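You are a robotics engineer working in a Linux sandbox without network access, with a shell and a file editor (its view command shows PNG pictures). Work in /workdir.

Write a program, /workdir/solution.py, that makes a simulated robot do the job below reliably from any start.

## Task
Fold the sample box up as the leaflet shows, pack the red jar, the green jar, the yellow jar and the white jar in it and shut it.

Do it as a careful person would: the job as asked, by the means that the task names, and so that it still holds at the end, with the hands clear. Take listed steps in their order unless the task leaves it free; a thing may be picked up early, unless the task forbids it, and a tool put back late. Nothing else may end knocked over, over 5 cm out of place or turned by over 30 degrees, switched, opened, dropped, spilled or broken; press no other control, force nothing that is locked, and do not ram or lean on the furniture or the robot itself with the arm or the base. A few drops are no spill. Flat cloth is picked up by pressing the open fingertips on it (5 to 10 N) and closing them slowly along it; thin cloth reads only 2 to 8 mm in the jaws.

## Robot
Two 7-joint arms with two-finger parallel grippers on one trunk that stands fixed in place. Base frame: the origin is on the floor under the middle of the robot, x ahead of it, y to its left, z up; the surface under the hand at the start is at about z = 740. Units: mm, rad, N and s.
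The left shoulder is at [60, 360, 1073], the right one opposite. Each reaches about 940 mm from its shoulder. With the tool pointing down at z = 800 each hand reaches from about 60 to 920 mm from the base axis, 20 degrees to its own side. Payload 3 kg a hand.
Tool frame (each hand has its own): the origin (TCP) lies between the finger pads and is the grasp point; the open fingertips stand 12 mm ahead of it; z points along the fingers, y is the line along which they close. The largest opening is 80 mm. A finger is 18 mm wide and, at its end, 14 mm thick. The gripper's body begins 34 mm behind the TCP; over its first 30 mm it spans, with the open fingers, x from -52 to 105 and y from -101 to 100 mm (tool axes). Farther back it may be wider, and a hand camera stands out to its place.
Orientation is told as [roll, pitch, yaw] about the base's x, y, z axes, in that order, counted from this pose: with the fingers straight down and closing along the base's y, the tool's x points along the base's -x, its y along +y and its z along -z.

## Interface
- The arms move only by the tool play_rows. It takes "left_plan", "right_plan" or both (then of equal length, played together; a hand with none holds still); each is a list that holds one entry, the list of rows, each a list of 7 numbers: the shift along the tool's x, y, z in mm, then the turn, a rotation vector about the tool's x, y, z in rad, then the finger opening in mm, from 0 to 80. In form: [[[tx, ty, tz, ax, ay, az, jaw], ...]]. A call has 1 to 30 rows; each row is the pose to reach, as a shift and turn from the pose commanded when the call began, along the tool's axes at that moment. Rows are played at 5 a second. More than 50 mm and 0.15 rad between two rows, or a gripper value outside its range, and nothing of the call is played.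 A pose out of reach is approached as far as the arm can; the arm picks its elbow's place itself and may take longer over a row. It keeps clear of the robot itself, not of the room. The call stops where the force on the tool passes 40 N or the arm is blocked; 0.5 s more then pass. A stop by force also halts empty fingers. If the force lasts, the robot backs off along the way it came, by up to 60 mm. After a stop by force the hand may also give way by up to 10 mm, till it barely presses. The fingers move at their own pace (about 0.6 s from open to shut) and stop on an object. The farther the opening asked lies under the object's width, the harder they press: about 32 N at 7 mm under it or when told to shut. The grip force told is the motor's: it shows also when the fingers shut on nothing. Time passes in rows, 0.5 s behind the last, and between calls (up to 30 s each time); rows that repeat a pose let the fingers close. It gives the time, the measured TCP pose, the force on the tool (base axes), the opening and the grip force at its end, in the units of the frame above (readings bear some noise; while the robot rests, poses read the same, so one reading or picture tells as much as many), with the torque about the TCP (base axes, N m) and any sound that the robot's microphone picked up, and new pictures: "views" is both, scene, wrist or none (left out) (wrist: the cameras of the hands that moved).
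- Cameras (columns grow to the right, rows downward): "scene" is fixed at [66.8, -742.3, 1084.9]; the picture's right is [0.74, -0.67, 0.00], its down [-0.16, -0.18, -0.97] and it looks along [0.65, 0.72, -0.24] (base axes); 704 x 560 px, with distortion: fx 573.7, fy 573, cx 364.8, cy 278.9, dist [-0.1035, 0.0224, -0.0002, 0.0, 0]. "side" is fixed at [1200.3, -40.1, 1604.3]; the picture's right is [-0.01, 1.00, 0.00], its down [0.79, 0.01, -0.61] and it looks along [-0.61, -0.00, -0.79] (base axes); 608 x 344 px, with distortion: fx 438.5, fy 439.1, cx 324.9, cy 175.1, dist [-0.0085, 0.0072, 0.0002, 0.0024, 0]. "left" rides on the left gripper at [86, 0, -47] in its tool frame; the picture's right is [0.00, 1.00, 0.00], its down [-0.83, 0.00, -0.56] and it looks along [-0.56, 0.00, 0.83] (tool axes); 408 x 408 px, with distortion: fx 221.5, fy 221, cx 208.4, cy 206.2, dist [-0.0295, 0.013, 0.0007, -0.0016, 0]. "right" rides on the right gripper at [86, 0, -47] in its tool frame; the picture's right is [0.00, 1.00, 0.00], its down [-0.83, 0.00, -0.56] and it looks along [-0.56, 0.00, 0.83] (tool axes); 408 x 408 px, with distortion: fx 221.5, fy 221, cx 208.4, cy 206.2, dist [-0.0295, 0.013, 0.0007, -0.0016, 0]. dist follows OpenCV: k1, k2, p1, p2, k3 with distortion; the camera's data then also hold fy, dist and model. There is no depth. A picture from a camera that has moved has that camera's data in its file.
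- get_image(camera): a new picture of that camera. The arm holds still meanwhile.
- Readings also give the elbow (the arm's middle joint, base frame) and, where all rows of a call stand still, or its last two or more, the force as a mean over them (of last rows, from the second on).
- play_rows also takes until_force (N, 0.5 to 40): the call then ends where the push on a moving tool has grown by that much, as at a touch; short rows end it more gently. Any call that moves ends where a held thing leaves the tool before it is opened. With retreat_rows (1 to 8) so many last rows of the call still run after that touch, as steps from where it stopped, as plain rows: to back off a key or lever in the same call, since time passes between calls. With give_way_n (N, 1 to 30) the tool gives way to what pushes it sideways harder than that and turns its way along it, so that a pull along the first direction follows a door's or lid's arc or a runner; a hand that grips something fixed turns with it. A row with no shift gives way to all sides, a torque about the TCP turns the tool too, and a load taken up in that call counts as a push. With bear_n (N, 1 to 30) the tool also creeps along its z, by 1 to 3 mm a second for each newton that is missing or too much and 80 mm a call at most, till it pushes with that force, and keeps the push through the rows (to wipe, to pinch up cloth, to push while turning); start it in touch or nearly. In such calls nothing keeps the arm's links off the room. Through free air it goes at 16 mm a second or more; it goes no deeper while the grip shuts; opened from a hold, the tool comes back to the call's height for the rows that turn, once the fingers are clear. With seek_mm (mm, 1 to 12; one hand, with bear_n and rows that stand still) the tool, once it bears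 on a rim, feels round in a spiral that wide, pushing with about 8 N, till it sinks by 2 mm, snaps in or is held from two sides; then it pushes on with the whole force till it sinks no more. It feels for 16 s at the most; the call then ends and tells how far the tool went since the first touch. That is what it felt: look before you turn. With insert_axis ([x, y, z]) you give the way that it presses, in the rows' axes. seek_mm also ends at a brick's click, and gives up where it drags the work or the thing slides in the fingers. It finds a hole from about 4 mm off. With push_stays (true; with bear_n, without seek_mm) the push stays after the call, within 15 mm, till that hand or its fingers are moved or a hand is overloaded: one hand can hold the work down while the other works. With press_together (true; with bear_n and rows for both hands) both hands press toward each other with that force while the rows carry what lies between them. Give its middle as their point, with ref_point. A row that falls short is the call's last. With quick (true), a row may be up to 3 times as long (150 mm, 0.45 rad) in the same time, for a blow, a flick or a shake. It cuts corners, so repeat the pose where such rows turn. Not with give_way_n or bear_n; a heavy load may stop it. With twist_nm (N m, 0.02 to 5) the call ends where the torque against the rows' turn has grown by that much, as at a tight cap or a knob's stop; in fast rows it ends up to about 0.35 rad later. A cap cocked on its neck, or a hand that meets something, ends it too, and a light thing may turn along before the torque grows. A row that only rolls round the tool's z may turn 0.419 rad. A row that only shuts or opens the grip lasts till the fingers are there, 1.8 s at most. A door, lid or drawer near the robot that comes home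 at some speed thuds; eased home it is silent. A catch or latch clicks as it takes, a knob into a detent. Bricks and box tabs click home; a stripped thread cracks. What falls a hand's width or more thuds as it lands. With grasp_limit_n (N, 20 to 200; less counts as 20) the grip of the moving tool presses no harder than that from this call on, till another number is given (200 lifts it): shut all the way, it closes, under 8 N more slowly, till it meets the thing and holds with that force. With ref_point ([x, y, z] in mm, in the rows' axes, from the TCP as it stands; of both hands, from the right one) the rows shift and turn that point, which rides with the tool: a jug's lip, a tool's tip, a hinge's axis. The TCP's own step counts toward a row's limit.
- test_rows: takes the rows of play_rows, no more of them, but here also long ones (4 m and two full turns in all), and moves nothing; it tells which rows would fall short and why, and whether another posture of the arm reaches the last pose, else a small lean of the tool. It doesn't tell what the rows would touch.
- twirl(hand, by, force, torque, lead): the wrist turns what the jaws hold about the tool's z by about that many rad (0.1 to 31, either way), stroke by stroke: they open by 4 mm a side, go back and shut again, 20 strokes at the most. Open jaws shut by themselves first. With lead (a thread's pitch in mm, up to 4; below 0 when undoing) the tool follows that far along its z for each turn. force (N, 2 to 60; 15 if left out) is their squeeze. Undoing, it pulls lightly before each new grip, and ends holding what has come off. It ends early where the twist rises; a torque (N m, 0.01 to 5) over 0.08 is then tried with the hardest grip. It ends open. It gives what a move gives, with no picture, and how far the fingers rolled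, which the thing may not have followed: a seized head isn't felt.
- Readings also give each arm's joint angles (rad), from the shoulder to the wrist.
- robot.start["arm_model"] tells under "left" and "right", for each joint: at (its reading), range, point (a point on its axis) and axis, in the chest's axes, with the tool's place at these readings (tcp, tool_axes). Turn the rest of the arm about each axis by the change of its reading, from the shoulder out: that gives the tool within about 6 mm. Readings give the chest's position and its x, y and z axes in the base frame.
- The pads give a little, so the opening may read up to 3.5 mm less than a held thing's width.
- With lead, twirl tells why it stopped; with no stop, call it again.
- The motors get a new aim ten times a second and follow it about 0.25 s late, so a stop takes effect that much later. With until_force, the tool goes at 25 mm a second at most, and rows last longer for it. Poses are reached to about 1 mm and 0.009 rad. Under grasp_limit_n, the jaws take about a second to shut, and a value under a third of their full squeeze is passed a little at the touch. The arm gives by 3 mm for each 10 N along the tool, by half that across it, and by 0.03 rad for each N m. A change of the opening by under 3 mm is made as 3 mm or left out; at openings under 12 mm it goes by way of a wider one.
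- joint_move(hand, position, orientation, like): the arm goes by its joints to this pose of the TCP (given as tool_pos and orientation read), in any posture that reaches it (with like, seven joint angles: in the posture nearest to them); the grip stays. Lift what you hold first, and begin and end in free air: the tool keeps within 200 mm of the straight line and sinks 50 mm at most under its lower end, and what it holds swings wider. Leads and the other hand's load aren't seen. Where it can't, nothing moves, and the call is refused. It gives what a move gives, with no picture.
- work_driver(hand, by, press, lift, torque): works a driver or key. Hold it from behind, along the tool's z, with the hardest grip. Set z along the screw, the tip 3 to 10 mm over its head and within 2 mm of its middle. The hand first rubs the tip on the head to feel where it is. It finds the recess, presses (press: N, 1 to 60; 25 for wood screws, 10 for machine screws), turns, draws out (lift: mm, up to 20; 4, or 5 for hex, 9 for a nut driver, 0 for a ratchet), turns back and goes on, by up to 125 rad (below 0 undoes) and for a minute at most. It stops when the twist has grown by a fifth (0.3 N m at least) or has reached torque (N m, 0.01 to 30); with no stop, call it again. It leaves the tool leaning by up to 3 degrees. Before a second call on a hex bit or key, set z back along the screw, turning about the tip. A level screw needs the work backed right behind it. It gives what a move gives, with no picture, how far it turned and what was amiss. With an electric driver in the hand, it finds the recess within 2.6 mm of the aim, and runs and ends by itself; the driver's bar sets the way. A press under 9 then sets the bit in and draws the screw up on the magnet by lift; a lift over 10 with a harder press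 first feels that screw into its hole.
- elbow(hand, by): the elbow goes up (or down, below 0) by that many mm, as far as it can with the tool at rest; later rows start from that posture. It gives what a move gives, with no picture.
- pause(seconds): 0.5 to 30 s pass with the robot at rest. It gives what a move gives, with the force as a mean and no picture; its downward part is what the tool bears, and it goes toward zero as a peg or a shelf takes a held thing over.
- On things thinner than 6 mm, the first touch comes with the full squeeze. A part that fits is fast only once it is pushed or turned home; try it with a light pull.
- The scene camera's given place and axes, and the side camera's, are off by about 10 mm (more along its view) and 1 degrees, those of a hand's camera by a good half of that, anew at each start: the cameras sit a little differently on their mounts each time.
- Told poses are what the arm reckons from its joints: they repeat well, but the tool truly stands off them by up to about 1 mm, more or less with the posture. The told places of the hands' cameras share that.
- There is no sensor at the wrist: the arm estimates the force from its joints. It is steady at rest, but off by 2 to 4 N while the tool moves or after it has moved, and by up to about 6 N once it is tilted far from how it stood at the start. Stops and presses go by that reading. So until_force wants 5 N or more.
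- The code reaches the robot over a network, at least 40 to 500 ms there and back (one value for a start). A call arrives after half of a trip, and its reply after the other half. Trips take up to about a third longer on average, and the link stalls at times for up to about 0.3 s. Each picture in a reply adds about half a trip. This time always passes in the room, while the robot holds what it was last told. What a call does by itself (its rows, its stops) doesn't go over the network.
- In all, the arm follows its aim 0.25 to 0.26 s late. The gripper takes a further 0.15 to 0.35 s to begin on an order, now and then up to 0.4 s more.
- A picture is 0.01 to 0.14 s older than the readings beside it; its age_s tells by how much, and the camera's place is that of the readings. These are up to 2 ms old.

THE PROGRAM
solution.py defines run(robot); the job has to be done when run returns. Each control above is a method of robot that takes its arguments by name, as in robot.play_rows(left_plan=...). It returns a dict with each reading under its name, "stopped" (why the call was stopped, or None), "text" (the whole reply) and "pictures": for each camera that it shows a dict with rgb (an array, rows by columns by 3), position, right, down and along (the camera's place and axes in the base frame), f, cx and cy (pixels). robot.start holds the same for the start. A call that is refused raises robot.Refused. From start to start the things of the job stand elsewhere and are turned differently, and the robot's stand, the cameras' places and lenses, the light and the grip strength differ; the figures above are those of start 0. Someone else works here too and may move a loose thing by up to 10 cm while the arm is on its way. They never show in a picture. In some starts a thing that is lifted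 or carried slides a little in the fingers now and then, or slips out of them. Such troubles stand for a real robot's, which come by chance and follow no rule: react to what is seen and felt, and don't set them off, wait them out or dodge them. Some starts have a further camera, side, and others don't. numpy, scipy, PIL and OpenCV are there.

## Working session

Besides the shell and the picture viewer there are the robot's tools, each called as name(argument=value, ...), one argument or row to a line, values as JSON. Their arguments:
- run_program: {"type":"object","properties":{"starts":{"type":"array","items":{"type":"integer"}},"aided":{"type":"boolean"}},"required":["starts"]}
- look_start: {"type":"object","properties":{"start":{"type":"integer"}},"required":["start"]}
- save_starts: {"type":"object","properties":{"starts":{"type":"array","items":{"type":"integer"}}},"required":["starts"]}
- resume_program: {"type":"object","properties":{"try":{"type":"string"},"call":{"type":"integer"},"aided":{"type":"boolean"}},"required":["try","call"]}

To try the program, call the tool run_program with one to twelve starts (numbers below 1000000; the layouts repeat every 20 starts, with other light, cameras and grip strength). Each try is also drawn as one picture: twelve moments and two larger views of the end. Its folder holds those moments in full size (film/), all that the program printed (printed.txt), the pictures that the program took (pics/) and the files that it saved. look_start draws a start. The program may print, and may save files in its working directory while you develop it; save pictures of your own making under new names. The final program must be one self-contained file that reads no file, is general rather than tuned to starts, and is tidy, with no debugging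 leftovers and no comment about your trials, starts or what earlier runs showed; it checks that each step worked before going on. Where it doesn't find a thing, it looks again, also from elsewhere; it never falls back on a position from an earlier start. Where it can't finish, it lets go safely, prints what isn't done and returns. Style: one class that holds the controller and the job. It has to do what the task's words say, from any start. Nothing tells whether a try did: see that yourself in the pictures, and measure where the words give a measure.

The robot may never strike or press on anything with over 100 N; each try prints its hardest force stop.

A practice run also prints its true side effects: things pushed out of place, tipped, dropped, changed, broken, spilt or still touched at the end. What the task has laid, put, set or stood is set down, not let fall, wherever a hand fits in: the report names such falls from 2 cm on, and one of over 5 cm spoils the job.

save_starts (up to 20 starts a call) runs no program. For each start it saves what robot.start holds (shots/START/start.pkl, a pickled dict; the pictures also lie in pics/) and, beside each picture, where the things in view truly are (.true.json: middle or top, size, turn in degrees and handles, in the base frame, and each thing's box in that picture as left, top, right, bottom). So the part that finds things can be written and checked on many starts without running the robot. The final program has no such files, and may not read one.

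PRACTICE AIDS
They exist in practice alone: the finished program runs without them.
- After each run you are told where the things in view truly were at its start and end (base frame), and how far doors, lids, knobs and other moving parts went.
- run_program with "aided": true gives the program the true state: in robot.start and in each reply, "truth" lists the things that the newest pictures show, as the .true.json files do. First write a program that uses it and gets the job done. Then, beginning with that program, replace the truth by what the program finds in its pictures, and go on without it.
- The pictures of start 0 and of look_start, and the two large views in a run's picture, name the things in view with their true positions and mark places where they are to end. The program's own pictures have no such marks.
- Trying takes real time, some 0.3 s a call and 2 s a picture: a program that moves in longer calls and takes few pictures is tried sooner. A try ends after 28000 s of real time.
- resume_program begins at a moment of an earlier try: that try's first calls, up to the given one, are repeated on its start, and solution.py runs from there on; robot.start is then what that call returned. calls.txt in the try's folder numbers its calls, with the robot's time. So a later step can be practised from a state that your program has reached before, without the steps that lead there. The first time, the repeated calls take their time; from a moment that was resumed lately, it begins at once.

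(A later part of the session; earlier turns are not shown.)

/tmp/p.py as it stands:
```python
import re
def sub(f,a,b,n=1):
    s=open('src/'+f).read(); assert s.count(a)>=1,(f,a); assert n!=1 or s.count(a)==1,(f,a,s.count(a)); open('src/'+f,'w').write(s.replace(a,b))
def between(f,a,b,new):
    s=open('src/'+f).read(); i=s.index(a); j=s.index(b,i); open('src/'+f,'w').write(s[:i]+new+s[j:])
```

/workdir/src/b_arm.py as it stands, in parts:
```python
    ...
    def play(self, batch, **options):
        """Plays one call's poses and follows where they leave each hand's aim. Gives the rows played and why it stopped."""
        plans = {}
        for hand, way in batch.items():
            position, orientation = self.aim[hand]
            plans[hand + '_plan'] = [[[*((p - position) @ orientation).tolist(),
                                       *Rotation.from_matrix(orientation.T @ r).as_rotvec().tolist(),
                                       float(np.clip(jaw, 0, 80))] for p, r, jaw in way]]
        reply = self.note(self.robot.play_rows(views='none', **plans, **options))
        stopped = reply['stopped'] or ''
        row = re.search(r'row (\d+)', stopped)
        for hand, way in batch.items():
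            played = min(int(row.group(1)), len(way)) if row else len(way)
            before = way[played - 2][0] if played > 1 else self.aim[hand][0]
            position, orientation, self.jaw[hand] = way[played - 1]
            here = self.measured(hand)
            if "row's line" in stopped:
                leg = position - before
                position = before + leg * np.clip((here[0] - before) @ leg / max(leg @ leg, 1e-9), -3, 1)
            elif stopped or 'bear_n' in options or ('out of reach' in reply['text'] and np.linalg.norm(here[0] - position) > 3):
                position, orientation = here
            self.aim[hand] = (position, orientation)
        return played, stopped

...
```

run_program(
  starts=[11,12,13,14,16,17],
  aided=true,
)

```text
start 11: the program ran to its end; ended at 998 s after 453 calls; force stops 1, the hardest at 40 N; side effects: none; picture: runs/049_start11/film.png
truly, at the start (base frame, mm): sample box middle [631.0, -44.0, 741.0], turned 153.0 degrees; red jar middle [652.0, 232.0, 755.0], turned 1.0 degrees; sample box inside top [631.0, -45.0, 743.0], turned 153.0 degrees; green jar middle [766.0, 241.0, 755.0], turned -53.0 degrees; yellow jar middle [740.0, 176.0, 755.0], turned 172.0 degrees; white jar middle [565.0, 218.0, 755.0], turned -131.0 degrees; sample box back wall middle [585.0, -136.0, 741.0], turned to -0.0 degrees (shut 90.0, open 0.0); sample box right back ear middle [484.0, -84.0, 741.0], turned to 0.0 degrees (shut 90.0, open 0.0); sample box lid middle [540.0, -223.0, 741.0], turned to 0.0 degrees (shut 90.0, open 0.0); sample box right lid wing middle [447.0, -180.0, 741.0], turned to 0.0 degrees (shut 90.0, open 0.0); sample box right side middle [531.0, 8.0, 741.0], turned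 to -0.0 degrees (shut 90.0, open 0.0); sample box left back ear middle [686.0, -186.0, 741.0], turned to 0.0 degrees (shut 90.0, open 0.0); sample box left lid wing middle [630.0, -272.0, 741.0], turned to 0.0 degrees (shut 90.0, open 0.0); sample box lid flap middle [498.0, -306.0, 741.0], turned to 0.0 degrees (shut 90.0, open 0.0); sample box left side middle [732.0, -95.0, 741.0], turned to -0.0 degrees (shut 90.0, open 0.0); sample box front wall middle [678.0, 48.0, 741.0], turned to -0.0 degrees (shut 90.0, open 0.0)
truly, at the end (base frame, mm): sample box middle [570.0, -72.0, 741.0], turned -179.0 degrees; red jar middle [603.0, -99.0, 758.0], turned -9.0 degrees; sample box inside top [570.0, -74.0, 743.0], turned -179.0 degrees; green jar middle [539.0, -99.0, 758.0], turned -62.0 degrees; yellow jar middle [604.0, -51.0, 758.0], turned 163.0 degrees; white jar middle [539.0, -51.0, 758.0], turned -140.0 degrees; sample box wall top middle [569.0, 1.0, 795.0], turned to 88.6 degrees (shut 90.0, open 0.0); sample box lid flap middle [569.0, -7.0, 773.0], turned to 87.7 degrees (shut 90.0, open 0.0); sample box front wall middle [569.0, 4.0, 768.0], turned to 89.5 degrees (shut 90.0, open 0.0); sample box inner wall middle [569.0, -3.0, 769.0], turned to 90.6 degrees (shut 90.0, open 0.0); sample box left front ear middle [627.0, 2.0, 768.0], turned to 89.6 degrees (shut 90.0, open 0.0); sample box right front ear middle [512.0, 0.0, 768.0], turned to 89.6 degrees (shut 90.0, open 0.0); sample box lid middle [570.0, -80.0, 795.0], turned to 92.0 degrees (shut 90.0, open 0.0); sample box left lid wing middle [651.0, -75.0, 775.0], turned to 92.7 degrees (shut 90.0, open 0.0); sample box right lid wing middle [488.0, -77.0, 775.0], turned to 88.8 degrees (shut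 90.0, open 0.0); sample box left side middle [657.0, -71.0, 768.0], turned to 89.3 degrees (shut 90.0, open 0.0)
truly, parts that move: sample box back wall turns from 90 (shut) to 0 (open) degrees: -0 at the start, -0.5 to 90.5 on the way, 87.6 at the end; sample box right back ear turns from 90 (shut) to 0 (open) degrees: 0 at the start, 0 to 148.8 on the way, 89.4 at the end; sample box lid turns from 90 (shut) to 0 (open) degrees: 0 at the start, -0.2 to 92 on the way, 92 at the end; sample box right lid wing turns from 90 (shut) to 0 (open) degrees: 0 at the start, 0 to 150.1 on the way, 88.8 at the end; sample box right side turns from 90 (shut) to 0 (open) degrees: -0 at the start, -0 to 132 on the way, 89.3 at the end; sample box left back ear turns from 90 (shut) to 0 (open) degrees: 0 at the start, 0 to 145.2 on the way, 89.4 at the end; sample box left lid wing turns from 90 (shut) to 0 (open) degrees: 0 at the start, 0 to 157.4 on the way, 92.7 at the end; sample box lid flap turns from 90 (shut) to 0 (open) degrees: 0 at the start, 0 to 123.8 on the way, 87.7 at the end
fold the front ears in: a hand ran into something
The box is folded, packed and shut.

start 12: the program ran to its end; ended at 950 s after 527 calls; force stops 3, the hardest at 40 N; side effects: none; picture: runs/049_start12/film.png
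truly, at the start (base frame, mm): sample box middle [456.0, -41.0, 741.0], turned -153.0 degrees; red jar middle [440.0, 215.0, 755.0], turned 89.0 degrees; sample box inside top [457.0, -42.0, 743.0], turned -153.0 degrees; green jar middle [477.0, 291.0, 755.0], turned -154.0 degrees; yellow jar middle [627.0, 243.0, 755.0], turned 164.0 degrees; white jar middle [506.0, 169.0, 755.0], turned -151.0 degrees; sample box left side middle [556.0, 11.0, 741.0], turned to -0.0 degrees (shut 90.0, open 0.0); sample box back wall middle [503.0, -133.0, 741.0], turned to -0.0 degrees (shut 90.0, open 0.0); sample box front wall middle [408.0, 51.0, 741.0], turned to -0.0 degrees (shut 90.0, open 0.0); sample box left back ear middle [603.0, -80.0, 741.0], turned to 0.0 degrees (shut 90.0, open 0.0); sample box right side middle [355.0, -93.0, 741.0], turned to -0.0 degrees (shut 90.0, open 0.0); sample box left front ear middle [509.0, 102.0, 741.0], turned to -0.0 degrees (shut 90.0, open 0.0); sample box wall top middle [395.0, 77.0, 741.0], turned to -0.0 degrees (shut 90.0, open 0.0); sample box right back ear middle [403.0, -184.0, 741.0], turned to 0.0 degrees (shut 90.0, open 0.0); sample box inner wall middle [381.0, 104.0, 741.0], turned to -0.0 degrees (shut 90.0, open 0.0); sample box right front ear middle [308.0, -2.0, 741.0], turned to -0.0 degrees (shut 90.0, open 0.0)
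truly, at the end (base frame, mm): sample box middle [520.0, -100.0, 741.0], turned -180.0 degrees; red jar middle [552.0, -127.0, 758.0], turned 79.0 degrees; sample box inside top [521.0, -102.0, 743.0], turned -180.0 degrees; green jar middle [488.0, -127.0, 758.0], turned -165.0 degrees; yellow jar middle [552.0, -79.0, 758.0], turned 154.0 degrees; white jar middle [487.0, -79.0, 758.0], turned -160.0 degrees; sample box wall top middle [520.0, -27.0, 795.0], turned to 90.4 degrees (shut 90.0, open 0.0); sample box lid flap middle [520.0, -35.0, 772.0], turned to 87.1 degrees (shut 90.0, open 0.0); sample box front wall middle [520.0, -24.0, 768.0], turned to 89.5 degrees (shut 90.0, open 0.0); sample box inner wall middle [520.0, -31.0, 768.0], turned to 88.8 degrees (shut 90.0, open 0.0); sample box left front ear middle [578.0, -27.0, 768.0], turned to 89.6 degrees (shut 90.0, open 0.0); sample box right front ear middle [463.0, -27.0, 768.0], turned to 89.6 degrees (shut 90.0, open 0.0); sample box lid middle [521.0, -108.0, 794.0], turned to 92.6 degrees (shut 90.0, open 0.0); sample box left lid wing middle [602.0, -104.0, 774.0], turned to 92.7 degrees (shut 90.0, open 0.0); sample box right lid wing middle [438.0, -105.0, 774.0], turned to 89.1 degrees (shut 90.0, open 0.0); sample box left side middle [607.0, -100.0, 768.0], turned to 89.3 degrees (shut 90.0, open 0.0)
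truly, parts that move: sample box left side turns from 90 (shut) to 0 (open) degrees: -0 at the start, -0 to 134.1 on the way, 89.3 at the end; sample box back wall turns from 90 (shut) to 0 (open) degrees: -0 at the start, -0.5 to 90.5 on the way, 87.6 at the end; sample box front wall turns from 90 (shut) to 0 (open) degrees: -0 at the start, -0 to 90.9 on the way, 89.5 at the end; sample box left back ear turns from 90 (shut) to 0 (open) degrees: 0 at the start, 0 to 144.4 on the way, 89.4 at the end; sample box right side turns from 90 (shut) to 0 (open) degrees: -0 at the start, -0 to 131.5 on the way, 89.2 at the end; sample box left front ear turns from 90 (shut) to 0 (open) degrees: -0 at the start, -0.3 to 147.2 on the way, 89.6 at the end; sample box wall top turns from 90 (shut) to 0 (open) degrees: -0 at the start, -0.4 to 96.8 on the way, 90.4 at the end; sample box right back ear turns from 90 (shut) to 0 (open) degrees: 0 at the start, 0 to 147.4 on the way, 89.5 at the end
The box is folded, packed and shut.

start 13: the program ran to its end; ended at 1059 s after 531 calls; force stops 0; side effects: none; picture: runs/049_start13/film.png
truly, at the start (base frame, mm): sample box middle [635.0, -113.0, 741.0], turned 151.0 degrees; red jar middle [762.0, 224.0, 755.0], turned 170.0 degrees; sample box inside top [634.0, -114.0, 743.0], turned 151.0 degrees; green jar middle [744.0, 118.0, 755.0], turned -105.0 degrees; yellow jar middle [580.0, 111.0, 755.0], turned 119.0 degrees; white jar middle [574.0, 303.0, 755.0], turned 40.0 degrees; sample box back wall middle [585.0, -203.0, 741.0], turned to -0.0 degrees (shut 90.0, open 0.0); sample box left back ear middle [684.0, -257.0, 741.0], turned to 0.0 degrees (shut 90.0, open 0.0); sample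 box left side middle [734.0, -168.0, 741.0], turned to -0.0 degrees (shut 90.0, open 0.0); sample box lid middle [537.0, -288.0, 741.0], turned to 0.0 degrees (shut 90.0, open 0.0); sample box left lid wing middle [624.0, -341.0, 741.0], turned to 0.0 degrees (shut 90.0, open 0.0); sample box right back ear middle [487.0, -147.0, 741.0], turned to 0.0 degrees (shut 90.0, open 0.0); sample box right side middle [537.0, -57.0, 741.0], turned to -0.0 degrees (shut 90.0, open 0.0); sample box right lid wing middle [446.0, -241.0, 741.0], turned to 0.0 degrees (shut 90.0, open 0.0); sample box front wall middle [686.0, -23.0, 741.0], turned to -0.0 degrees (shut 90.0, open 0.0); sample box left front ear middle [784.0, -79.0, 741.0], turned to -0.0 degrees (shut 90.0, open 0.0)
truly, at the end (base frame, mm): sample box middle [570.0, -72.0, 741.0], turned -179.0 degrees; red jar middle [601.0, -99.0, 758.0], turned 160.0 degrees; sample box inside top [570.0, -74.0, 743.0], turned -179.0 degrees; green jar middle [537.0, -99.0, 758.0], turned -115.0 degrees; yellow jar middle [601.0, -52.0, 758.0], turned 108.0 degrees; white jar middle [537.0, -50.0, 758.0], turned 31.0 degrees; sample box wall top middle [569.0, 1.0, 795.0], turned to 88.4 degrees (shut 90.0, open 0.0); sample box lid flap middle [569.0, -7.0, 781.0], turned to 89.8 degrees (shut 90.0, open 0.0); sample box front wall middle [569.0, 5.0, 768.0], turned to 89.5 degrees (shut 90.0, open 0.0); sample box inner wall middle [569.0, -3.0, 769.0], turned to 90.8 degrees (shut 90.0, open 0.0); sample box lid middle [570.0, -80.0, 799.0], turned to 89.3 degrees (shut 90.0, open 0.0); sample box left front ear middle [627.0, 2.0, 768.0], turned to 89.6 degrees (shut 90.0, open 0.0); sample box right front ear middle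 [512.0, 1.0, 768.0], turned to 89.6 degrees (shut 90.0, open 0.0); sample box left lid wing middle [650.0, -75.0, 779.0], turned to 94.3 degrees (shut 90.0, open 0.0); sample box right lid wing middle [487.0, -76.0, 779.0], turned to 87.9 degrees (shut 90.0, open 0.0); sample box left side middle [657.0, -72.0, 768.0], turned to 89.2 degrees (shut 90.0, open 0.0)
truly, parts that move: sample box back wall turns from 90 (shut) to 0 (open) degrees: -0 at the start, -2 to 90.5 on the way, 87.4 at the end; sample box left back ear turns from 90 (shut) to 0 (open) degrees: 0 at the start, -0.2 to 144.6 on the way, 89.4 at the end; sample box left side turns from 90 (shut) to 0 (open) degrees: -0 at the start, -0 to 134.4 on the way, 89.2 at the end; sample box lid turns from 90 (shut) to 0 (open) degrees: 0 at the start, -0.2 to 89.3 on the way, 89.3 at the end; sample box left lid wing turns from 90 (shut) to 0 (open) degrees: 0 at the start, 0 to 159.5 on the way, 94.3 at the end; sample box right back ear turns from 90 (shut) to 0 (open) degrees: 0 at the start, 0 to 151 on the way, 89.4 at the end; sample box right side turns from 90 (shut) to 0 (open) degrees: -0 at the start, -0 to 131.4 on the way, 89.2 at the end; sample box right lid wing turns from 90 (shut) to 0 (open) degrees: 0 at the start, 0 to 147.9 on the way, 87.9 at the end
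The box is folded, packed and shut.

start 14: the program ran to its end; ended at 927 s after 434 calls; force stops 0; side effects: none; picture: runs/049_start14/film.png
truly, at the start (base frame, mm): sample box middle [560.0, -85.0, 741.0], turned -149.0 degrees; red jar middle [680.0, 245.0, 755.0], turned 152.0 degrees; sample box inside top [560.0, -87.0, 743.0], turned -149.0 degrees; green jar middle [580.0, 147.0, 755.0], turned 163.0 degrees; yellow jar middle [476.0, 247.0, 755.0], turned -89.0 degrees; white jar middle [558.0, 260.0, 755.0], turned -69.0 degrees; sample box front wall middle [506.0, 3.0, 741.0], turned to -0.0 degrees (shut 90.0, open 0.0); sample box right front ear middle [410.0, -56.0, 741.0], turned to -0.0 degrees (shut 90.0, open 0.0); sample box wall top middle [490.0, 29.0, 741.0], turned to -0.0 degrees (shut 90.0, open 0.0); sample box right side middle [463.0, -144.0, 741.0], turned to -0.0 degrees (shut 90.0, open 0.0); sample box inner wall middle [475.0, 54.0, 741.0], turned to -0.0 degrees (shut 90.0, open 0.0); sample box left front ear middle [603.0, 61.0, 741.0], turned to -0.0 degrees (shut 90.0, open 0.0); sample box left side middle [656.0, -26.0, 741.0], turned to -0.0 degrees (shut 90.0, open 0.0); sample box back wall middle [613.0, -173.0, 741.0], turned to -0.0 degrees (shut 90.0, open 0.0); sample box right back ear middle [516.0, -231.0, 741.0], turned to 0.0 degrees (shut 90.0, open 0.0); sample box left back ear middle [709.0, -114.0, 741.0], turned to 0.0 degrees (shut 90.0, open 0.0)
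truly, at the end (base frame, mm): sample box middle [529.0, -124.0, 741.0], turned -178.0 degrees; red jar middle [564.0, -148.0, 758.0], turned 145.0 degrees; sample box inside top [529.0, -126.0, 743.0], turned -178.0 degrees; green jar middle [498.0, -152.0, 758.0], turned 155.0 degrees; yellow jar middle [562.0, -101.0, 758.0], turned -98.0 degrees; white jar middle [496.0, -101.0, 758.0], turned -77.0 degrees; sample box wall top middle [527.0, -50.0, 795.0], turned to 90.3 degrees (shut 90.0, open 0.0); sample box lid flap middle [527.0, -58.0, 772.0], turned to 87.9 degrees (shut 90.0, open 0.0); sample box front wall middle [527.0, -47.0, 768.0], turned to 89.5 degrees (shut 90.0, open 0.0); sample box inner wall middle [527.0, -54.0, 768.0], turned to 89.0 degrees (shut 90.0, open 0.0); sample box left front ear middle [584.0, -49.0, 768.0], turned to 89.6 degrees (shut 90.0, open 0.0); sample box right front ear middle [469.0, -52.0, 768.0], turned to 89.6 degrees (shut 90.0, open 0.0); sample box lid middle [529.0, -130.0, 794.0], turned to 91.9 degrees (shut 90.0, open 0.0); sample box right lid wing middle [448.0, -130.0, 774.0], turned to 91.8 degrees (shut 90.0, open 0.0); sample box left lid wing middle [611.0, -125.0, 774.0], turned to 90.2 degrees (shut 90.0, open 0.0); sample box left side middle [616.0, -121.0, 768.0], turned to 89.3 degrees (shut 90.0, open 0.0)
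truly, parts that move: sample box front wall turns from 90 (shut) to 0 (open) degrees: -0 at the start, -0.6 to 91 on the way, 89.5 at the end; sample box right front ear turns from 90 (shut) to 0 (open) degrees: -0 at the start, -0 to 146.9 on the way, 89.6 at the end; sample box wall top turns from 90 (shut) to 0 (open) degrees: -0 at the start, -0.4 to 96.8 on the way, 90.3 at the end; sample box right side turns from 90 (shut) to 0 (open) degrees: -0 at the start, -0 to 132 on the way, 89.2 at the end; sample box inner wall turns from 90 (shut) to 0 (open) degrees: -0 at the start, -0.1 to 100.7 on the way, 89 at the end; sample box left front ear turns from 90 (shut) to 0 (open) degrees: -0 at the start, -0 to 144.4 on the way, 89.6 at the end; sample box left side turns from 90 (shut) to 0 (open) degrees: -0 at the start, -0 to 133.6 on the way, 89.3 at the end; sample box back wall turns from 90 (shut) to 0 (open) degrees: -0 at the start, -0.8 to 90.5 on the way, 88.2 at the end
The box is folded, packed and shut.

start 16: the program ran to its end; ended at 995 s after 534 calls; force stops 4, the hardest at 50 N; side effects: none; picture: runs/049_start16/film.png
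truly, at the start (base frame, mm): sample box middle [620.0, -8.0, 741.0], turned 179.0 degrees; red jar middle [430.0, 247.0, 755.0], turned -174.0 degrees; sample box inside top [620.0, -10.0, 743.0], turned 179.0 degrees; green jar middle [505.0, 216.0, 755.0], turned -179.0 degrees; yellow jar middle [624.0, 235.0, 755.0], turned -15.0 degrees; white jar middle [727.0, 222.0, 755.0], turned 96.0 degrees; box leaflet middle [876.0, -179.0, 873.0], turned -86.0 degrees; sample box lid middle [617.0, -209.0, 741.0], turned to 0.0 degrees (shut 90.0, open 0.0); sample box back wall middle [619.0, -111.0, 741.0], turned to -0.0 degrees (shut 90.0, open 0.0); sample box left lid wing middle [720.0, -214.0, 741.0], turned to 0.0 degrees (shut 90.0, open 0.0); sample box left back ear middle [732.0, -112.0, 741.0], turned to 0.0 degrees (shut 90.0, open 0.0); sample box lid flap middle [616.0, -303.0, 741.0], turned to 0.0 degrees (shut 90.0, open 0.0); sample box right lid wing middle [515.0, -211.0, 741.0], turned to 0.0 degrees (shut 90.0, open 0.0); sample box right back ear middle [506.0, -109.0, 741.0], turned to 0.0 degrees (shut 90.0, open 0.0); sample box left side middle [733.0, -10.0, 741.0], turned to -0.0 degrees (shut 90.0, open 0.0); sample box right side middle [507.0, -7.0, 741.0], turned to -0.0 degrees (shut 90.0, open 0.0)
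truly, at the end (base frame, mm): sample box middle [533.0, -38.0, 741.0], turned -178.0 degrees; red jar middle [566.0, -64.0, 758.0], turned 178.0 degrees; sample box inside top [533.0, -39.0, 743.0], turned -178.0 degrees; green jar middle [502.0, -66.0, 758.0], turned 172.0 degrees; yellow jar middle [565.0, -15.0, 758.0], turned -23.0 degrees; white jar middle [501.0, -17.0, 758.0], turned 87.0 degrees; sample box lid flap middle [536.0, -121.0, 930.0], turned to 73.5 degrees (shut 90.0, open 0.0); sample box lid middle [537.0, -146.0, 853.0], turned to 42.8 degrees (shut 90.0, open 0.0); sample box wall top middle [531.0, 36.0, 794.0], turned to 91.0 degrees (shut 90.0, open 0.0); sample box right lid wing middle [455.0, -128.0, 856.0], turned to 91.1 degrees (shut 90.0, open 0.0); sample box left lid wing middle [618.0, -122.0, 856.0], turned to 91.4 degrees (shut 90.0, open 0.0); sample box front wall middle [530.0, 39.0, 768.0], turned to 89.5 degrees (shut 90.0, open 0.0); sample box inner wall middle [531.0, 32.0, 768.0], turned to 88.2 degrees (shut 90.0, open 0.0); sample box left front ear middle [588.0, 38.0, 768.0], turned to 89.6 degrees (shut 90.0, open 0.0); sample box right front ear middle [473.0, 34.0, 768.0], turned to 89.6 degrees (shut 90.0, open 0.0); sample box left side middle [620.0, -34.0, 768.0], turned to 89.4 degrees (shut 90.0, open 0.0)
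truly, parts that move: sample box lid turns from 90 (shut) to 0 (open) degrees: 0 at the start, -0.2 to 75.9 on the way, 42.8 at the end; sample box back wall turns from 90 (shut) to 0 (open) degrees: -0 at the start, -0.4 to 90.5 on the way, 49.6 at the end; sample box left lid wing turns from 90 (shut) to 0 (open) degrees: 0 at the start, 0 to 156.1 on the way, 91.4 at the end; sample box left back ear turns from 90 (shut) to 0 (open) degrees: 0 at the start, 0 to 144.6 on the way, 86.7 at the end; sample box lid flap turns from 90 (shut) to 0 (open) degrees: 0 at the start, 0 to 125.5 on the way, 73.5 at the end; sample box right lid wing turns from 90 (shut) to 0 (open) degrees: 0 at the start, 0 to 155.1 on the way, 91.1 at the end; sample box right back ear turns from 90 (shut) to 0 (open) degrees: 0 at the start, 0 to 146.4 on the way, 86.7 at the end; sample box left side turns from 90 (shut) to 0 (open) degrees: -0 at the start, -0 to 133.3 on the way, 89.4 at the end
lift the far side: a panel's edge was not felt
shut the lid: the lid catches on something
shut the lid: a hand ran into something
shut the lid: a hand ran into something
shut the lid: a hand ran into something
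shut the lid: a hand ran into something
Not done: shut the lid

start 17: the program ran to its end; ended at 839 s after 453 calls; force stops 0; side effects: green jar was let fall 4 cm into its place; picture: runs/049_start17/film.png
truly, at the start (base frame, mm): sample box middle [560.0, -90.0, 741.0], turned 154.0 degrees; red jar middle [567.0, 169.0, 755.0], turned 91.0 degrees; sample box inside top [559.0, -92.0, 743.0], turned 154.0 degrees; green jar middle [521.0, 234.0, 755.0], turned 144.0 degrees; yellow jar middle [723.0, 218.0, 755.0], turned 31.0 degrees; white jar middle [614.0, 331.0, 755.0], turned 17.0 degrees; sample box back wall middle [515.0, -183.0, 741.0], turned to -0.0 degrees (shut 90.0, open 0.0); sample box left back ear middle [616.0, -232.0, 741.0], turned to 0.0 degrees (shut 90.0, open 0.0); sample box right back ear middle [413.0, -133.0, 741.0], turned to 0.0 degrees (shut 90.0, open 0.0); sample box left side middle [662.0, -140.0, 741.0], turned to -0.0 degrees (shut 90.0, open 0.0); sample box lid middle [471.0, -271.0, 741.0], turned to -0.0 degrees (shut 90.0, open 0.0); sample box right side middle [458.0, -41.0, 741.0], turned to -0.0 degrees (shut 90.0, open 0.0); sample box left lid wing middle [562.0, -319.0, 741.0], turned to 0.0 degrees (shut 90.0, open 0.0); sample box right lid wing middle [378.0, -229.0, 741.0], turned to 0.0 degrees (shut 90.0, open 0.0); sample box front wall middle [605.0, 2.0, 741.0], turned to -0.0 degrees (shut 90.0, open 0.0); sample box left front ear middle [707.0, -48.0, 741.0], turned to -0.0 degrees (shut 90.0, open 0.0)
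truly, at the end (base frame, mm): sample box middle [519.0, -99.0, 741.0], turned -180.0 degrees; red jar middle [553.0, -126.0, 758.0], turned 81.0 degrees; sample box inside top [519.0, -101.0, 743.0], turned -180.0 degrees; green jar middle [460.0, 226.0, 760.0], turned 97.0 degrees; yellow jar middle [723.0, 218.0, 755.0], turned 31.0 degrees; white jar middle [614.0, 331.0, 755.0], turned 17.0 degrees; sample box lid flap middle [519.0, -379.0, 762.0], turned to 71.6 degrees (shut 90.0, open 0.0); sample box lid middle [519.0, -300.0, 742.0], turned to -0.0 degrees (shut 90.0, open 0.0); sample box left lid wing middle [601.0, -304.0, 762.0], turned to 89.5 degrees (shut 90.0, open 0.0); sample box right lid wing middle [439.0, -304.0, 762.0], turned to 93.7 degrees (shut 90.0, open 0.0); sample box wall top middle [519.0, -26.0, 795.0], turned to 89.3 degrees (shut 90.0, open 0.0); sample box inner wall middle [519.0, -29.0, 768.0], turned to 90.0 degrees (shut 90.0, open 0.0); sample box left side middle [606.0, -99.0, 768.0], turned to 89.1 degrees (shut 90.0, open 0.0); sample box left back ear middle [577.0, -174.0, 768.0], turned to 86.2 degrees (shut 90.0, open 0.0); sample box front wall middle [519.0, -22.0, 768.0], turned to 89.5 degrees (shut 90.0, open 0.0); sample box right back ear middle [462.0, -175.0, 768.0], turned to 85.5 degrees (shut 90.0, open 0.0)
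truly, parts that move: sample box back wall turns from 90 (shut) to 0 (open) degrees: -0 at the start, -0.8 to 0.3 on the way, 0 at the end; sample box left back ear turns from 90 (shut) to 0 (open) degrees: 0 at the start, 0 to 147.7 on the way, 86.2 at the end; sample box right back ear turns from 90 (shut) to 0 (open) degrees: 0 at the start, 0 to 146.3 on the way, 85.5 at the end; sample box left side turns from 90 (shut) to 0 (open) degrees: -0 at the start, -0 to 133.6 on the way, 89.1 at the end; sample box lid turns from 90 (shut) to 0 (open) degrees: -0 at the start, -0.1 to 0.1 on the way, -0 at the end; sample box right side turns from 90 (shut) to 0 (open) degrees: -0 at the start, -0 to 133.3 on the way, 89.1 at the end; sample box left lid wing turns from 90 (shut) to 0 (open) degrees: 0 at the start, 0 to 151.7 on the way, 89.5 at the end; sample box right lid wing turns from 90 (shut) to 0 (open) degrees: 0 at the start, 0 to 158.2 on the way, 93.7 at the end
pack the green jar: the green jar slipped from the fingers
pack the green jar: a jar is not to be seen
pack the green jar: a jar is not to be seen
pack the green jar: a jar is not to be seen
pack the green jar: a jar is not to be seen
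Not done: pack the green jar; pack the yellow jar; pack the white jar; shut the lid
```

```bash
cd /workdir; dev/S | grep -v '^ *$' | cut -c1-420
```

```text
## 049_start11 qmin 0.95 err [-0.6  1.2 -0.4] max [1.2 2.2 0.8]
    q0.99 (632,-45,153) edge 452 jars r(2,-2) g(2,-2) y(1,-2) w(2,-0) >(567,-91,180) >(567,-91,180) 
  [170] stop play<rise<perch<look stopped in row 2 (right hand): the force on the tool passed its limit at 40 N (the r
  [170] TROUBLE a hand ran into something
    nfe=91/86; *click, click* >(532,-94,180) >(567,-75,180) red green yellow white bac=86/88 lid=91/92; END 453 997s
## 049_start12 qmin 0.92 err [ 0.   0.8 -0.3] max [0.7 1.5 0.8]
    q0.98 (456,-42,207) edge 300 jars r(0,-2) g(0,-1) y(-1,-1) w(0,-2) >(518,-98,180) 
  [20] stop play<slide<slide<make_room stopped in row 2 (left hand): the force on the tool passed its limit at 40 N (
    >(518,-98,180) 
  [32] stop play<slide<slide<make_room stopped in row 6 (left hand): the force on the tool passed its limit at 40 N (
    >(518,-97,180) >(518,-97,180) >(445,-98,180) >(445,-99,180) >(465,-100,180) 
  [151] stop play<slide<slide<make_room stopped in row 4 (right hand): the force on the tool passed its limit at 40 N 
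    >(518,-100,180) nbe=83/87; *click, click* >(490,-103,180) >(518,-103,180) {red 58 True 0.57 (0.7,0.3)} red green {yellow 58 True 0.77 (0.0,1.0)} yellow white bac=85/88 lid=91/93; END 527 949s
## 049_start13 qmin 0.87 err [ 0.6 -0.6 -0.8] max [1.2 1.5 1. ]
    q0.95 (635,-112,150) edge 452 jars r(0,-2) g(2,0) y(2,0) w(0,-0) {green 58 True 0.74 (1.3,1.3)} green yellow >(567,-130,180) >(567,-130,180) *click, click* >(567,-75,180) 
  [351] AGAIN fold the flap 1: 
  [380] AGAIN fold the flap 2: fla=70/83; red fla=70/83; {green 58 True 0.73 (1.5,2.0)} green fla=70/83; yellow fla=70/83; white fla=70/83; bac=85/87 lid=91/89; END 531 1058s
## 049_start14 qmin 0.86 err [ 0.  -0.8  0.4] max [1.  1.7 0.8]
    q0.97 (560,-85,212) edge 400 jars r(-1,2) g(-2,2) y(0,0) w(-1,1) >(520,-116,180) >(520,-119,180) nbe=86/90; *click, click* {red 58 False 0.44} red {green 58 True 0.71 (-0.5,0.5)} green {yellow 58 True 0.55 (-0.5,1.0)} yellow white bac=86/88 lid=90/92; END 434 926s
## 049_start16 qmin 0.67 err [ 0.   0.3 -0.4] max [0.7 1.2 0.8]
    q0.99 (620,-9,179) edge 400 jars r(2,0) g(2,0) y(0,-1) w(0,-1) >(520,-55,180) >(520,-55,180) 
  [78] TROUBLE a panel's edge was not felt
  [85] AGAIN lift the far side 1: *click, click* {red 58 True 0.64 (0.7,1.3)} red green {yellow 58 True 0.67 (0.0,1.5)} yellow white 
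  [440] TROUBLE the lid catches on something
    bac=54/50 lid=37/43 fla=88/74; 
  [448] AGAIN shut the lid 1: 
  [461] stop play<raise_lid<shut stopped in row 2 (right hand): the force on the tool passed its limit at 50 N (the re
  [461] TROUBLE a hand ran into something
    bac=53/50 lid=37/43 fla=88/74; 
  [470] AGAIN shut the lid 2: 
  [482] stop play<raise_lid<shut stopped in row 6 (right hand): the force on the tool passed its limit at 40 N (the re
  [482] TROUBLE a hand ran into something
    bac=53/50 lid=37/43 fla=88/74; 
  [491] AGAIN shut the lid 3: 
  [503] stop play<raise_lid<shut stopped in row 6 (right hand): the force on the tool passed its limit at 41 N (the re
  [503] TROUBLE a hand ran into something
    bac=53/50 lid=37/43 fla=88/74; 
  [512] AGAIN shut the lid 4: 
  [525] stop play<raise_lid<shut stopped in row 2 (right hand): the force on the tool passed its limit at 46 N (the re
  [525] TROUBLE a hand ran into something
    bac=54/50 lid=37/43 fla=88/74; END 534 995s
## 049_start17 qmin 0.9 err [-1.1  0.   0.4] max [1.9 0.9 0.7]
    q0.99 (560,-91,154) edge 400 jars r(-1,0) g(-1,-1) y(-2,0) w(-2,0) >(520,-96,180) >(520,-97,180) ffe=89/85; *click, click* >(480,-100,180) >(520,-101,180) {red 58 True 0.58 (0.0,1.0)} red {green 58 True 0.77 (-0.5,-0.5)} green 
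  [367] stop play<set_down<set_down stopped in row 5 (left hand): the held thing left the tool; the commanded pose is 
  [367] TROUBLE the green jar slipped from the fingers
  [375] AGAIN pack the green jar 1: 
  [381] TEXT play<look_down<find_jars<pick_up ['left hand : row 8 (row 8: the arm is stretched; short by 14.0 mm and 0
  [385] TEXT play<look_down<find_jars<pick_up ['left hand : row 10 (row 10: the arm is stretched; short by 10.0 mm and
  [386] TROUBLE a jar is not to be seen
  [387] TEXT play<let_go<let_go ['left hand : row 1 (row 1: the arm is stretched; short by 8.0 mm and 0.0 rad)']
  [394] AGAIN pack the green jar 2: 
  [400] TEXT play<look_down<find_jars<pick_up ['left hand : row 8 (row 8: the arm is stretched; short by 10.0 mm and 0
  [404] TEXT play<look_down<find_jars<pick_up ['left hand : row 10 (row 10: the arm is stretched; short by 11.0 mm and
  [405] TROUBLE a jar is not to be seen
  [406] TEXT play<let_go<let_go ['left hand : row 1 (row 1: the arm is stretched; short by 7.0 mm and 0.0 rad)']
  [414] AGAIN pack the green jar 3: 
  [420] TEXT play<look_down<find_jars<pick_up ['left hand : row 8 (row 8: the arm is stretched; short by 11.0 mm and 0
  [424] TEXT play<look_down<find_jars<pick_up ['left hand : row 10 (row 10: the arm is stretched; short by 12.0 mm and
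  [425] TROUBLE a jar is not to be seen
  [426] TEXT play<let_go<let_go ['left hand : row 1 (row 1: the arm is stretched; short by 7.0 mm and 0.0 rad)']
  [434] AGAIN pack the green jar 4: 
  [440] TEXT play<look_down<find_jars<pick_up ['left hand : row 8 (row 8: the arm is stretched; short by 11.0 mm and 0
  [444] TEXT play<look_down<find_jars<pick_up ['left hand : row 10 (row 10: the arm is stretched; short by 11.0 mm and
  [445] TROUBLE a jar is not to be seen
  [446] TEXT play<let_go<let_go ['left hand : row 1 (row 1: the arm is stretched; short by 8.0 mm and 0.0 rad)']
    END 453 839s
```

```bash
cd /workdir; ls runs | tail -7; ls /tmp/p.py; T(){ sed -n "$2,$3p" runs/049_start$1/trace.txt | sed 's/play_rows //; s/stopped in //; s/the force on the tool//; s/play<//' | cut -c1-165; echo; }; T 16 412 441; T 13 510 527; grep -n "fla=" runs/049_start13/log.txt | head -4
```

```text
048_start9
049_start11
049_start12
049_start13
049_start14
049_start16
049_start17
/tmp/p.py
412 None get_image photos<check_packed<succeeds<achieve   
413 768.5 rise<shut L(-0.6,9.2,282.0)F(-2,-1,-1)w79q0.3 R(-0.5,246.2,283.1)F(1,1,-1)w80q0.8  
414 771.3 joint_move take_posture<shut<a L(-0.3,-161.5,274.2)F(1,-1,-1)w79q0.1 R(-0.2,245.9,282.7)F(1,2,1)w80q0.8  
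415 773.1 hold<shut L(-0.2,-77.7,93.5)F(1,-2,-0)w70q0.1 R(-0.3,246.2,282.8)F(1,0,0)w80q0.8  
416 None get_image photos<check_unmoved<hold<shut   
417 774.1 hold<shut L(0.2,-78.4,72.1)F(0,-0,1)w70q0.1 R(-0.3,246.2,282.7)F(0,1,0)w80q0.8  
418 777.1 hold<shut L(-0.2,-77.0,68.6)F(-0,-0,0)w70q0.1 R(-0.3,246.1,282.8)F(0,1,0)w80q0.8 row 12 (left hand):  changed by as much as was asked; the  
419 778.4 hold<shut L(-0.0,-77.3,68.6)F(-0,2,4)w70q0.1 R(-0.2,246.2,282.8)F(0,1,0)w80q0.8  
420 780.0 press<hold L(-0.3,-77.1,68.2)F(2,-0,15)w70q0.1 R(0.0,246.2,282.9)F(0,1,0)w80q0.8  
421 782.9 crease_back_wall<shut L(-0.4,-76.9,68.2)F(4,1,13)w70q0.1 R(0.1,315.5,117.6)F(1,0,1)w40q0.7  
422 784.5 crease_back_wall<shut L(-0.4,-76.9,68.2)F(4,0,13)w70q0.1 R(-0.4,284.1,33.8)F(0,1,0)w40q0.6  
423 786.5 grip<crease_back_wall L(-0.5,-77.0,68.2)F(3,0,12)w70q0.1 R(-0.9,284.2,34.0)F(0,3,-1)w3q0.6  
424 790.4 crease_back_wall<shut L(-1.0,-77.4,68.1)F(1,0,13)w70q0.1 R(0.1,110.1,208.9)F(1,2,-3)w3q0.3  
425 795.9 pause wait<crease_back_wall<shut<a L(-1.1,-77.3,68.1)F(1,-1,14)w70q0.1 R(0.1,109.9,208.6)F(1,2,-3)w3q0.3  
426 798.6 crease_back_wall<shut L(-1.1,-77.3,68.0)F(-0,0,12)w70q0.1 R(-0.7,231.0,145.1)F(2,-3,-1)w3q0.2  
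427 800.6 grip<crease_back_wall L(-1.1,-77.0,68.0)F(0,1,13)w70q0.1 R(-0.3,231.7,145.1)F(0,-0,0)w50q0.2  
428 801.6 crease_back_wall<shut L(-1.1,-77.0,68.0)F(-1,2,12)w70q0.1 R(-0.4,219.8,193.3)F(1,1,-0)w50q0.2  
429 803.0 crease_back_wall<shut L(-1.1,-77.0,68.0)F(0,1,13)w70q0.1 R(-0.3,299.9,193.3)F(1,-0,1)w0q0.1  
430 805.8 raise_lid<shut L(-1.1,-77.0,68.0)F(0,2,13)w70q0.1 R(-0.7,260.1,64.2)F(1,2,-1)w0q0.2  
431 809.8 raise_lid<shut L(-1.1,-77.2,67.9)F(-0,0,13)w70q0.1 R(0.0,119.7,143.5)F(1,2,-2)w80q0.3  
432 811.5 raise_lid<shut L(-1.1,-77.0,67.9)F(-0,-0,12)w70q0.1 R(-0.4,66.5,101.1)F(2,2,1)w80q0.4  
433 813.7 raise_lid<shut L(-1.1,-77.2,67.9)F(-1,1,12)w70q0.1 R(-0.6,55.7,80.7)F(0,3,0)w80q0.3  
434 815.6 tuck_flap<shut L(-0.1,-123.0,84.0)F(-0,1,-0)w70q0.1 R(-0.6,55.1,80.5)F(1,2,0)w80q0.3  
435 816.6 tuck_flap<shut L(-0.2,-123.0,84.0)F(-0,1,-0)w70q0.1 R(-0.3,50.8,77.1)F(1,2,1)w80q0.3  
436 818.4 tuck_flap<shut L(0.5,-89.6,107.5)F(1,-2,-1)w70q0.1 R(-0.5,50.8,77.2)F(1,2,1)w80q0.3  
437 820.7 tuck_flap<shut L(-0.5,-72.1,91.1)F(1,-2,0)w70q0.1 R(-0.6,51.1,77.3)F(0,3,1)w80q0.3  
438 823.1 tuck_flap<shut L(-0.0,-77.8,70.8)F(-0,-3,-0)w70q0.1 R(-0.7,46.4,72.9)F(1,3,1)w80q0.2  
439 826.2 tuck_flap<shut L(-0.0,-138.3,101.2)F(1,2,-1)w70q0.1 R(-0.7,46.3,72.9)F(1,3,1)w80q0.2  
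440 828.0 tuck_flap<shut L(-0.0,-138.5,101.1)F(0,1,-0)w70q0.1 R(-1.8,43.9,77.6)F(1,-0,1)w80q0.1 row 6 (right hand):  changed by as much as was asked; the  
441 829.6 let_go<let_go L(-0.0,-180.1,126.0)F(1,0,0)w70q0.0 R(-1.6,43.4,77.9)F(-0,1,1)w80q0.1  

510 1010.8 crease_back_wall<shut L(-1.4,-77.0,67.6)F(-1,-1,12)w70q0.1 R(-0.0,217.9,191.9)F(1,1,-1)w50q0.2  
511 1012.2 crease_back_wall<shut L(-1.3,-77.1,67.6)F(-1,-1,13)w70q0.1 R(0.2,298.5,193.1)F(3,-0,2)w0q0.1  
512 1015.0 raise_lid<shut L(-1.3,-77.1,67.6)F(0,-1,13)w70q0.1 R(0.7,260.7,63.5)F(-1,1,-0)w0q0.3  
513 1019.0 raise_lid<shut L(-1.3,-77.1,67.5)F(0,-1,13)w70q0.1 R(-0.6,118.8,141.7)F(-0,4,0)w80q0.5  
514 1020.9 raise_lid<shut L(-1.3,-77.0,67.5)F(1,-1,14)w70q0.1 R(-0.8,67.5,98.9)F(2,1,3)w80q0.5  
515 1023.1 raise_lid<shut L(-1.3,-77.1,67.5)F(1,-1,13)w70q0.1 R(-0.7,56.2,78.1)F(-1,4,3)w80q0.4  
516 1025.1 tuck_flap<shut L(-0.2,-122.8,81.6)F(1,-2,1)w70q0.1 R(-0.4,55.7,78.2)F(1,2,3)w80q0.4  
517 1026.3 tuck_flap<shut L(0.0,-122.5,81.5)F(0,-2,0)w70q0.1 R(-0.9,51.8,75.5)F(-0,2,4)w80q0.4  
518 1028.1 tuck_flap<shut L(-0.1,-90.5,107.1)F(1,-3,0)w70q0.1 R(-0.3,51.2,75.0)F(-0,2,3)w80q0.4  
519 1030.5 tuck_flap<shut L(0.6,-72.1,91.5)F(0,-6,-1)w70q0.1 R(-0.5,51.7,75.3)F(-0,4,3)w80q0.4  
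520 1033.1 tuck_flap<shut L(0.4,-77.9,71.2)F(0,-3,0)w70q0.1 R(-0.5,47.1,71.4)F(-0,0,0)w80q0.2  
521 1036.3 tuck_flap<shut L(0.2,-137.7,101.4)F(-1,-2,-1)w70q0.1 R(-0.7,47.2,70.9)F(-0,-1,0)w80q0.2  
522 1038.3 tuck_flap<shut L(0.2,-137.6,101.2)F(-1,-2,-2)w70q0.1 R(-0.5,41.7,63.7)F(1,1,2)w80q0.0  
523 1039.3 tuck_flap<shut L(0.3,-137.5,101.2)F(-1,-2,-2)w70q0.1 R(-0.6,41.8,62.1)F(1,2,4)w80q-0.0  
524 1044.9 pause wait<tuck_flap<shut<a L(0.3,-137.5,101.2)F(-1,-2,-2)w70q0.1 R(-0.2,41.4,62.0)F(1,1,3)w80q-0.0  
525 1049.0 tuck_flap<shut L(0.2,-137.6,101.2)F(-1,-2,-2)w70q0.1 R(-1.0,51.0,121.6)F(-1,-0,-0)w80q-0.1  
526 1050.8 rise<perch<look L(0.4,-137.8,253.6)F(-0,-1,-1)w70q0.1 R(-1.3,50.9,261.1)F(0,-1,-1)w80q-0.1  
527 1051.8 rise<perch<look L(0.0,-138.2,284.5)F(-1,-1,-2)w70q0.1 R(-1.5,50.8,291.0)F(-0,-0,0)w80q-0.1  

39:[351 683s] look q0.89 (568,-76,180) err(0.7,-0.3)y-0.9 fla=1/1
41:[380 745s] look q0.92 (569,-76,180) err(0.2,-1.0)y-0.9 fla=4/4
43:[410 807s] look q0.94 (569,-77,180) err(0.6,-1.3)y-0.9 fla=70/83
48:[429 848s] look q0.93 (569,-77,180) err(0.6,-1.4)y-0.9 fla=70/83
```

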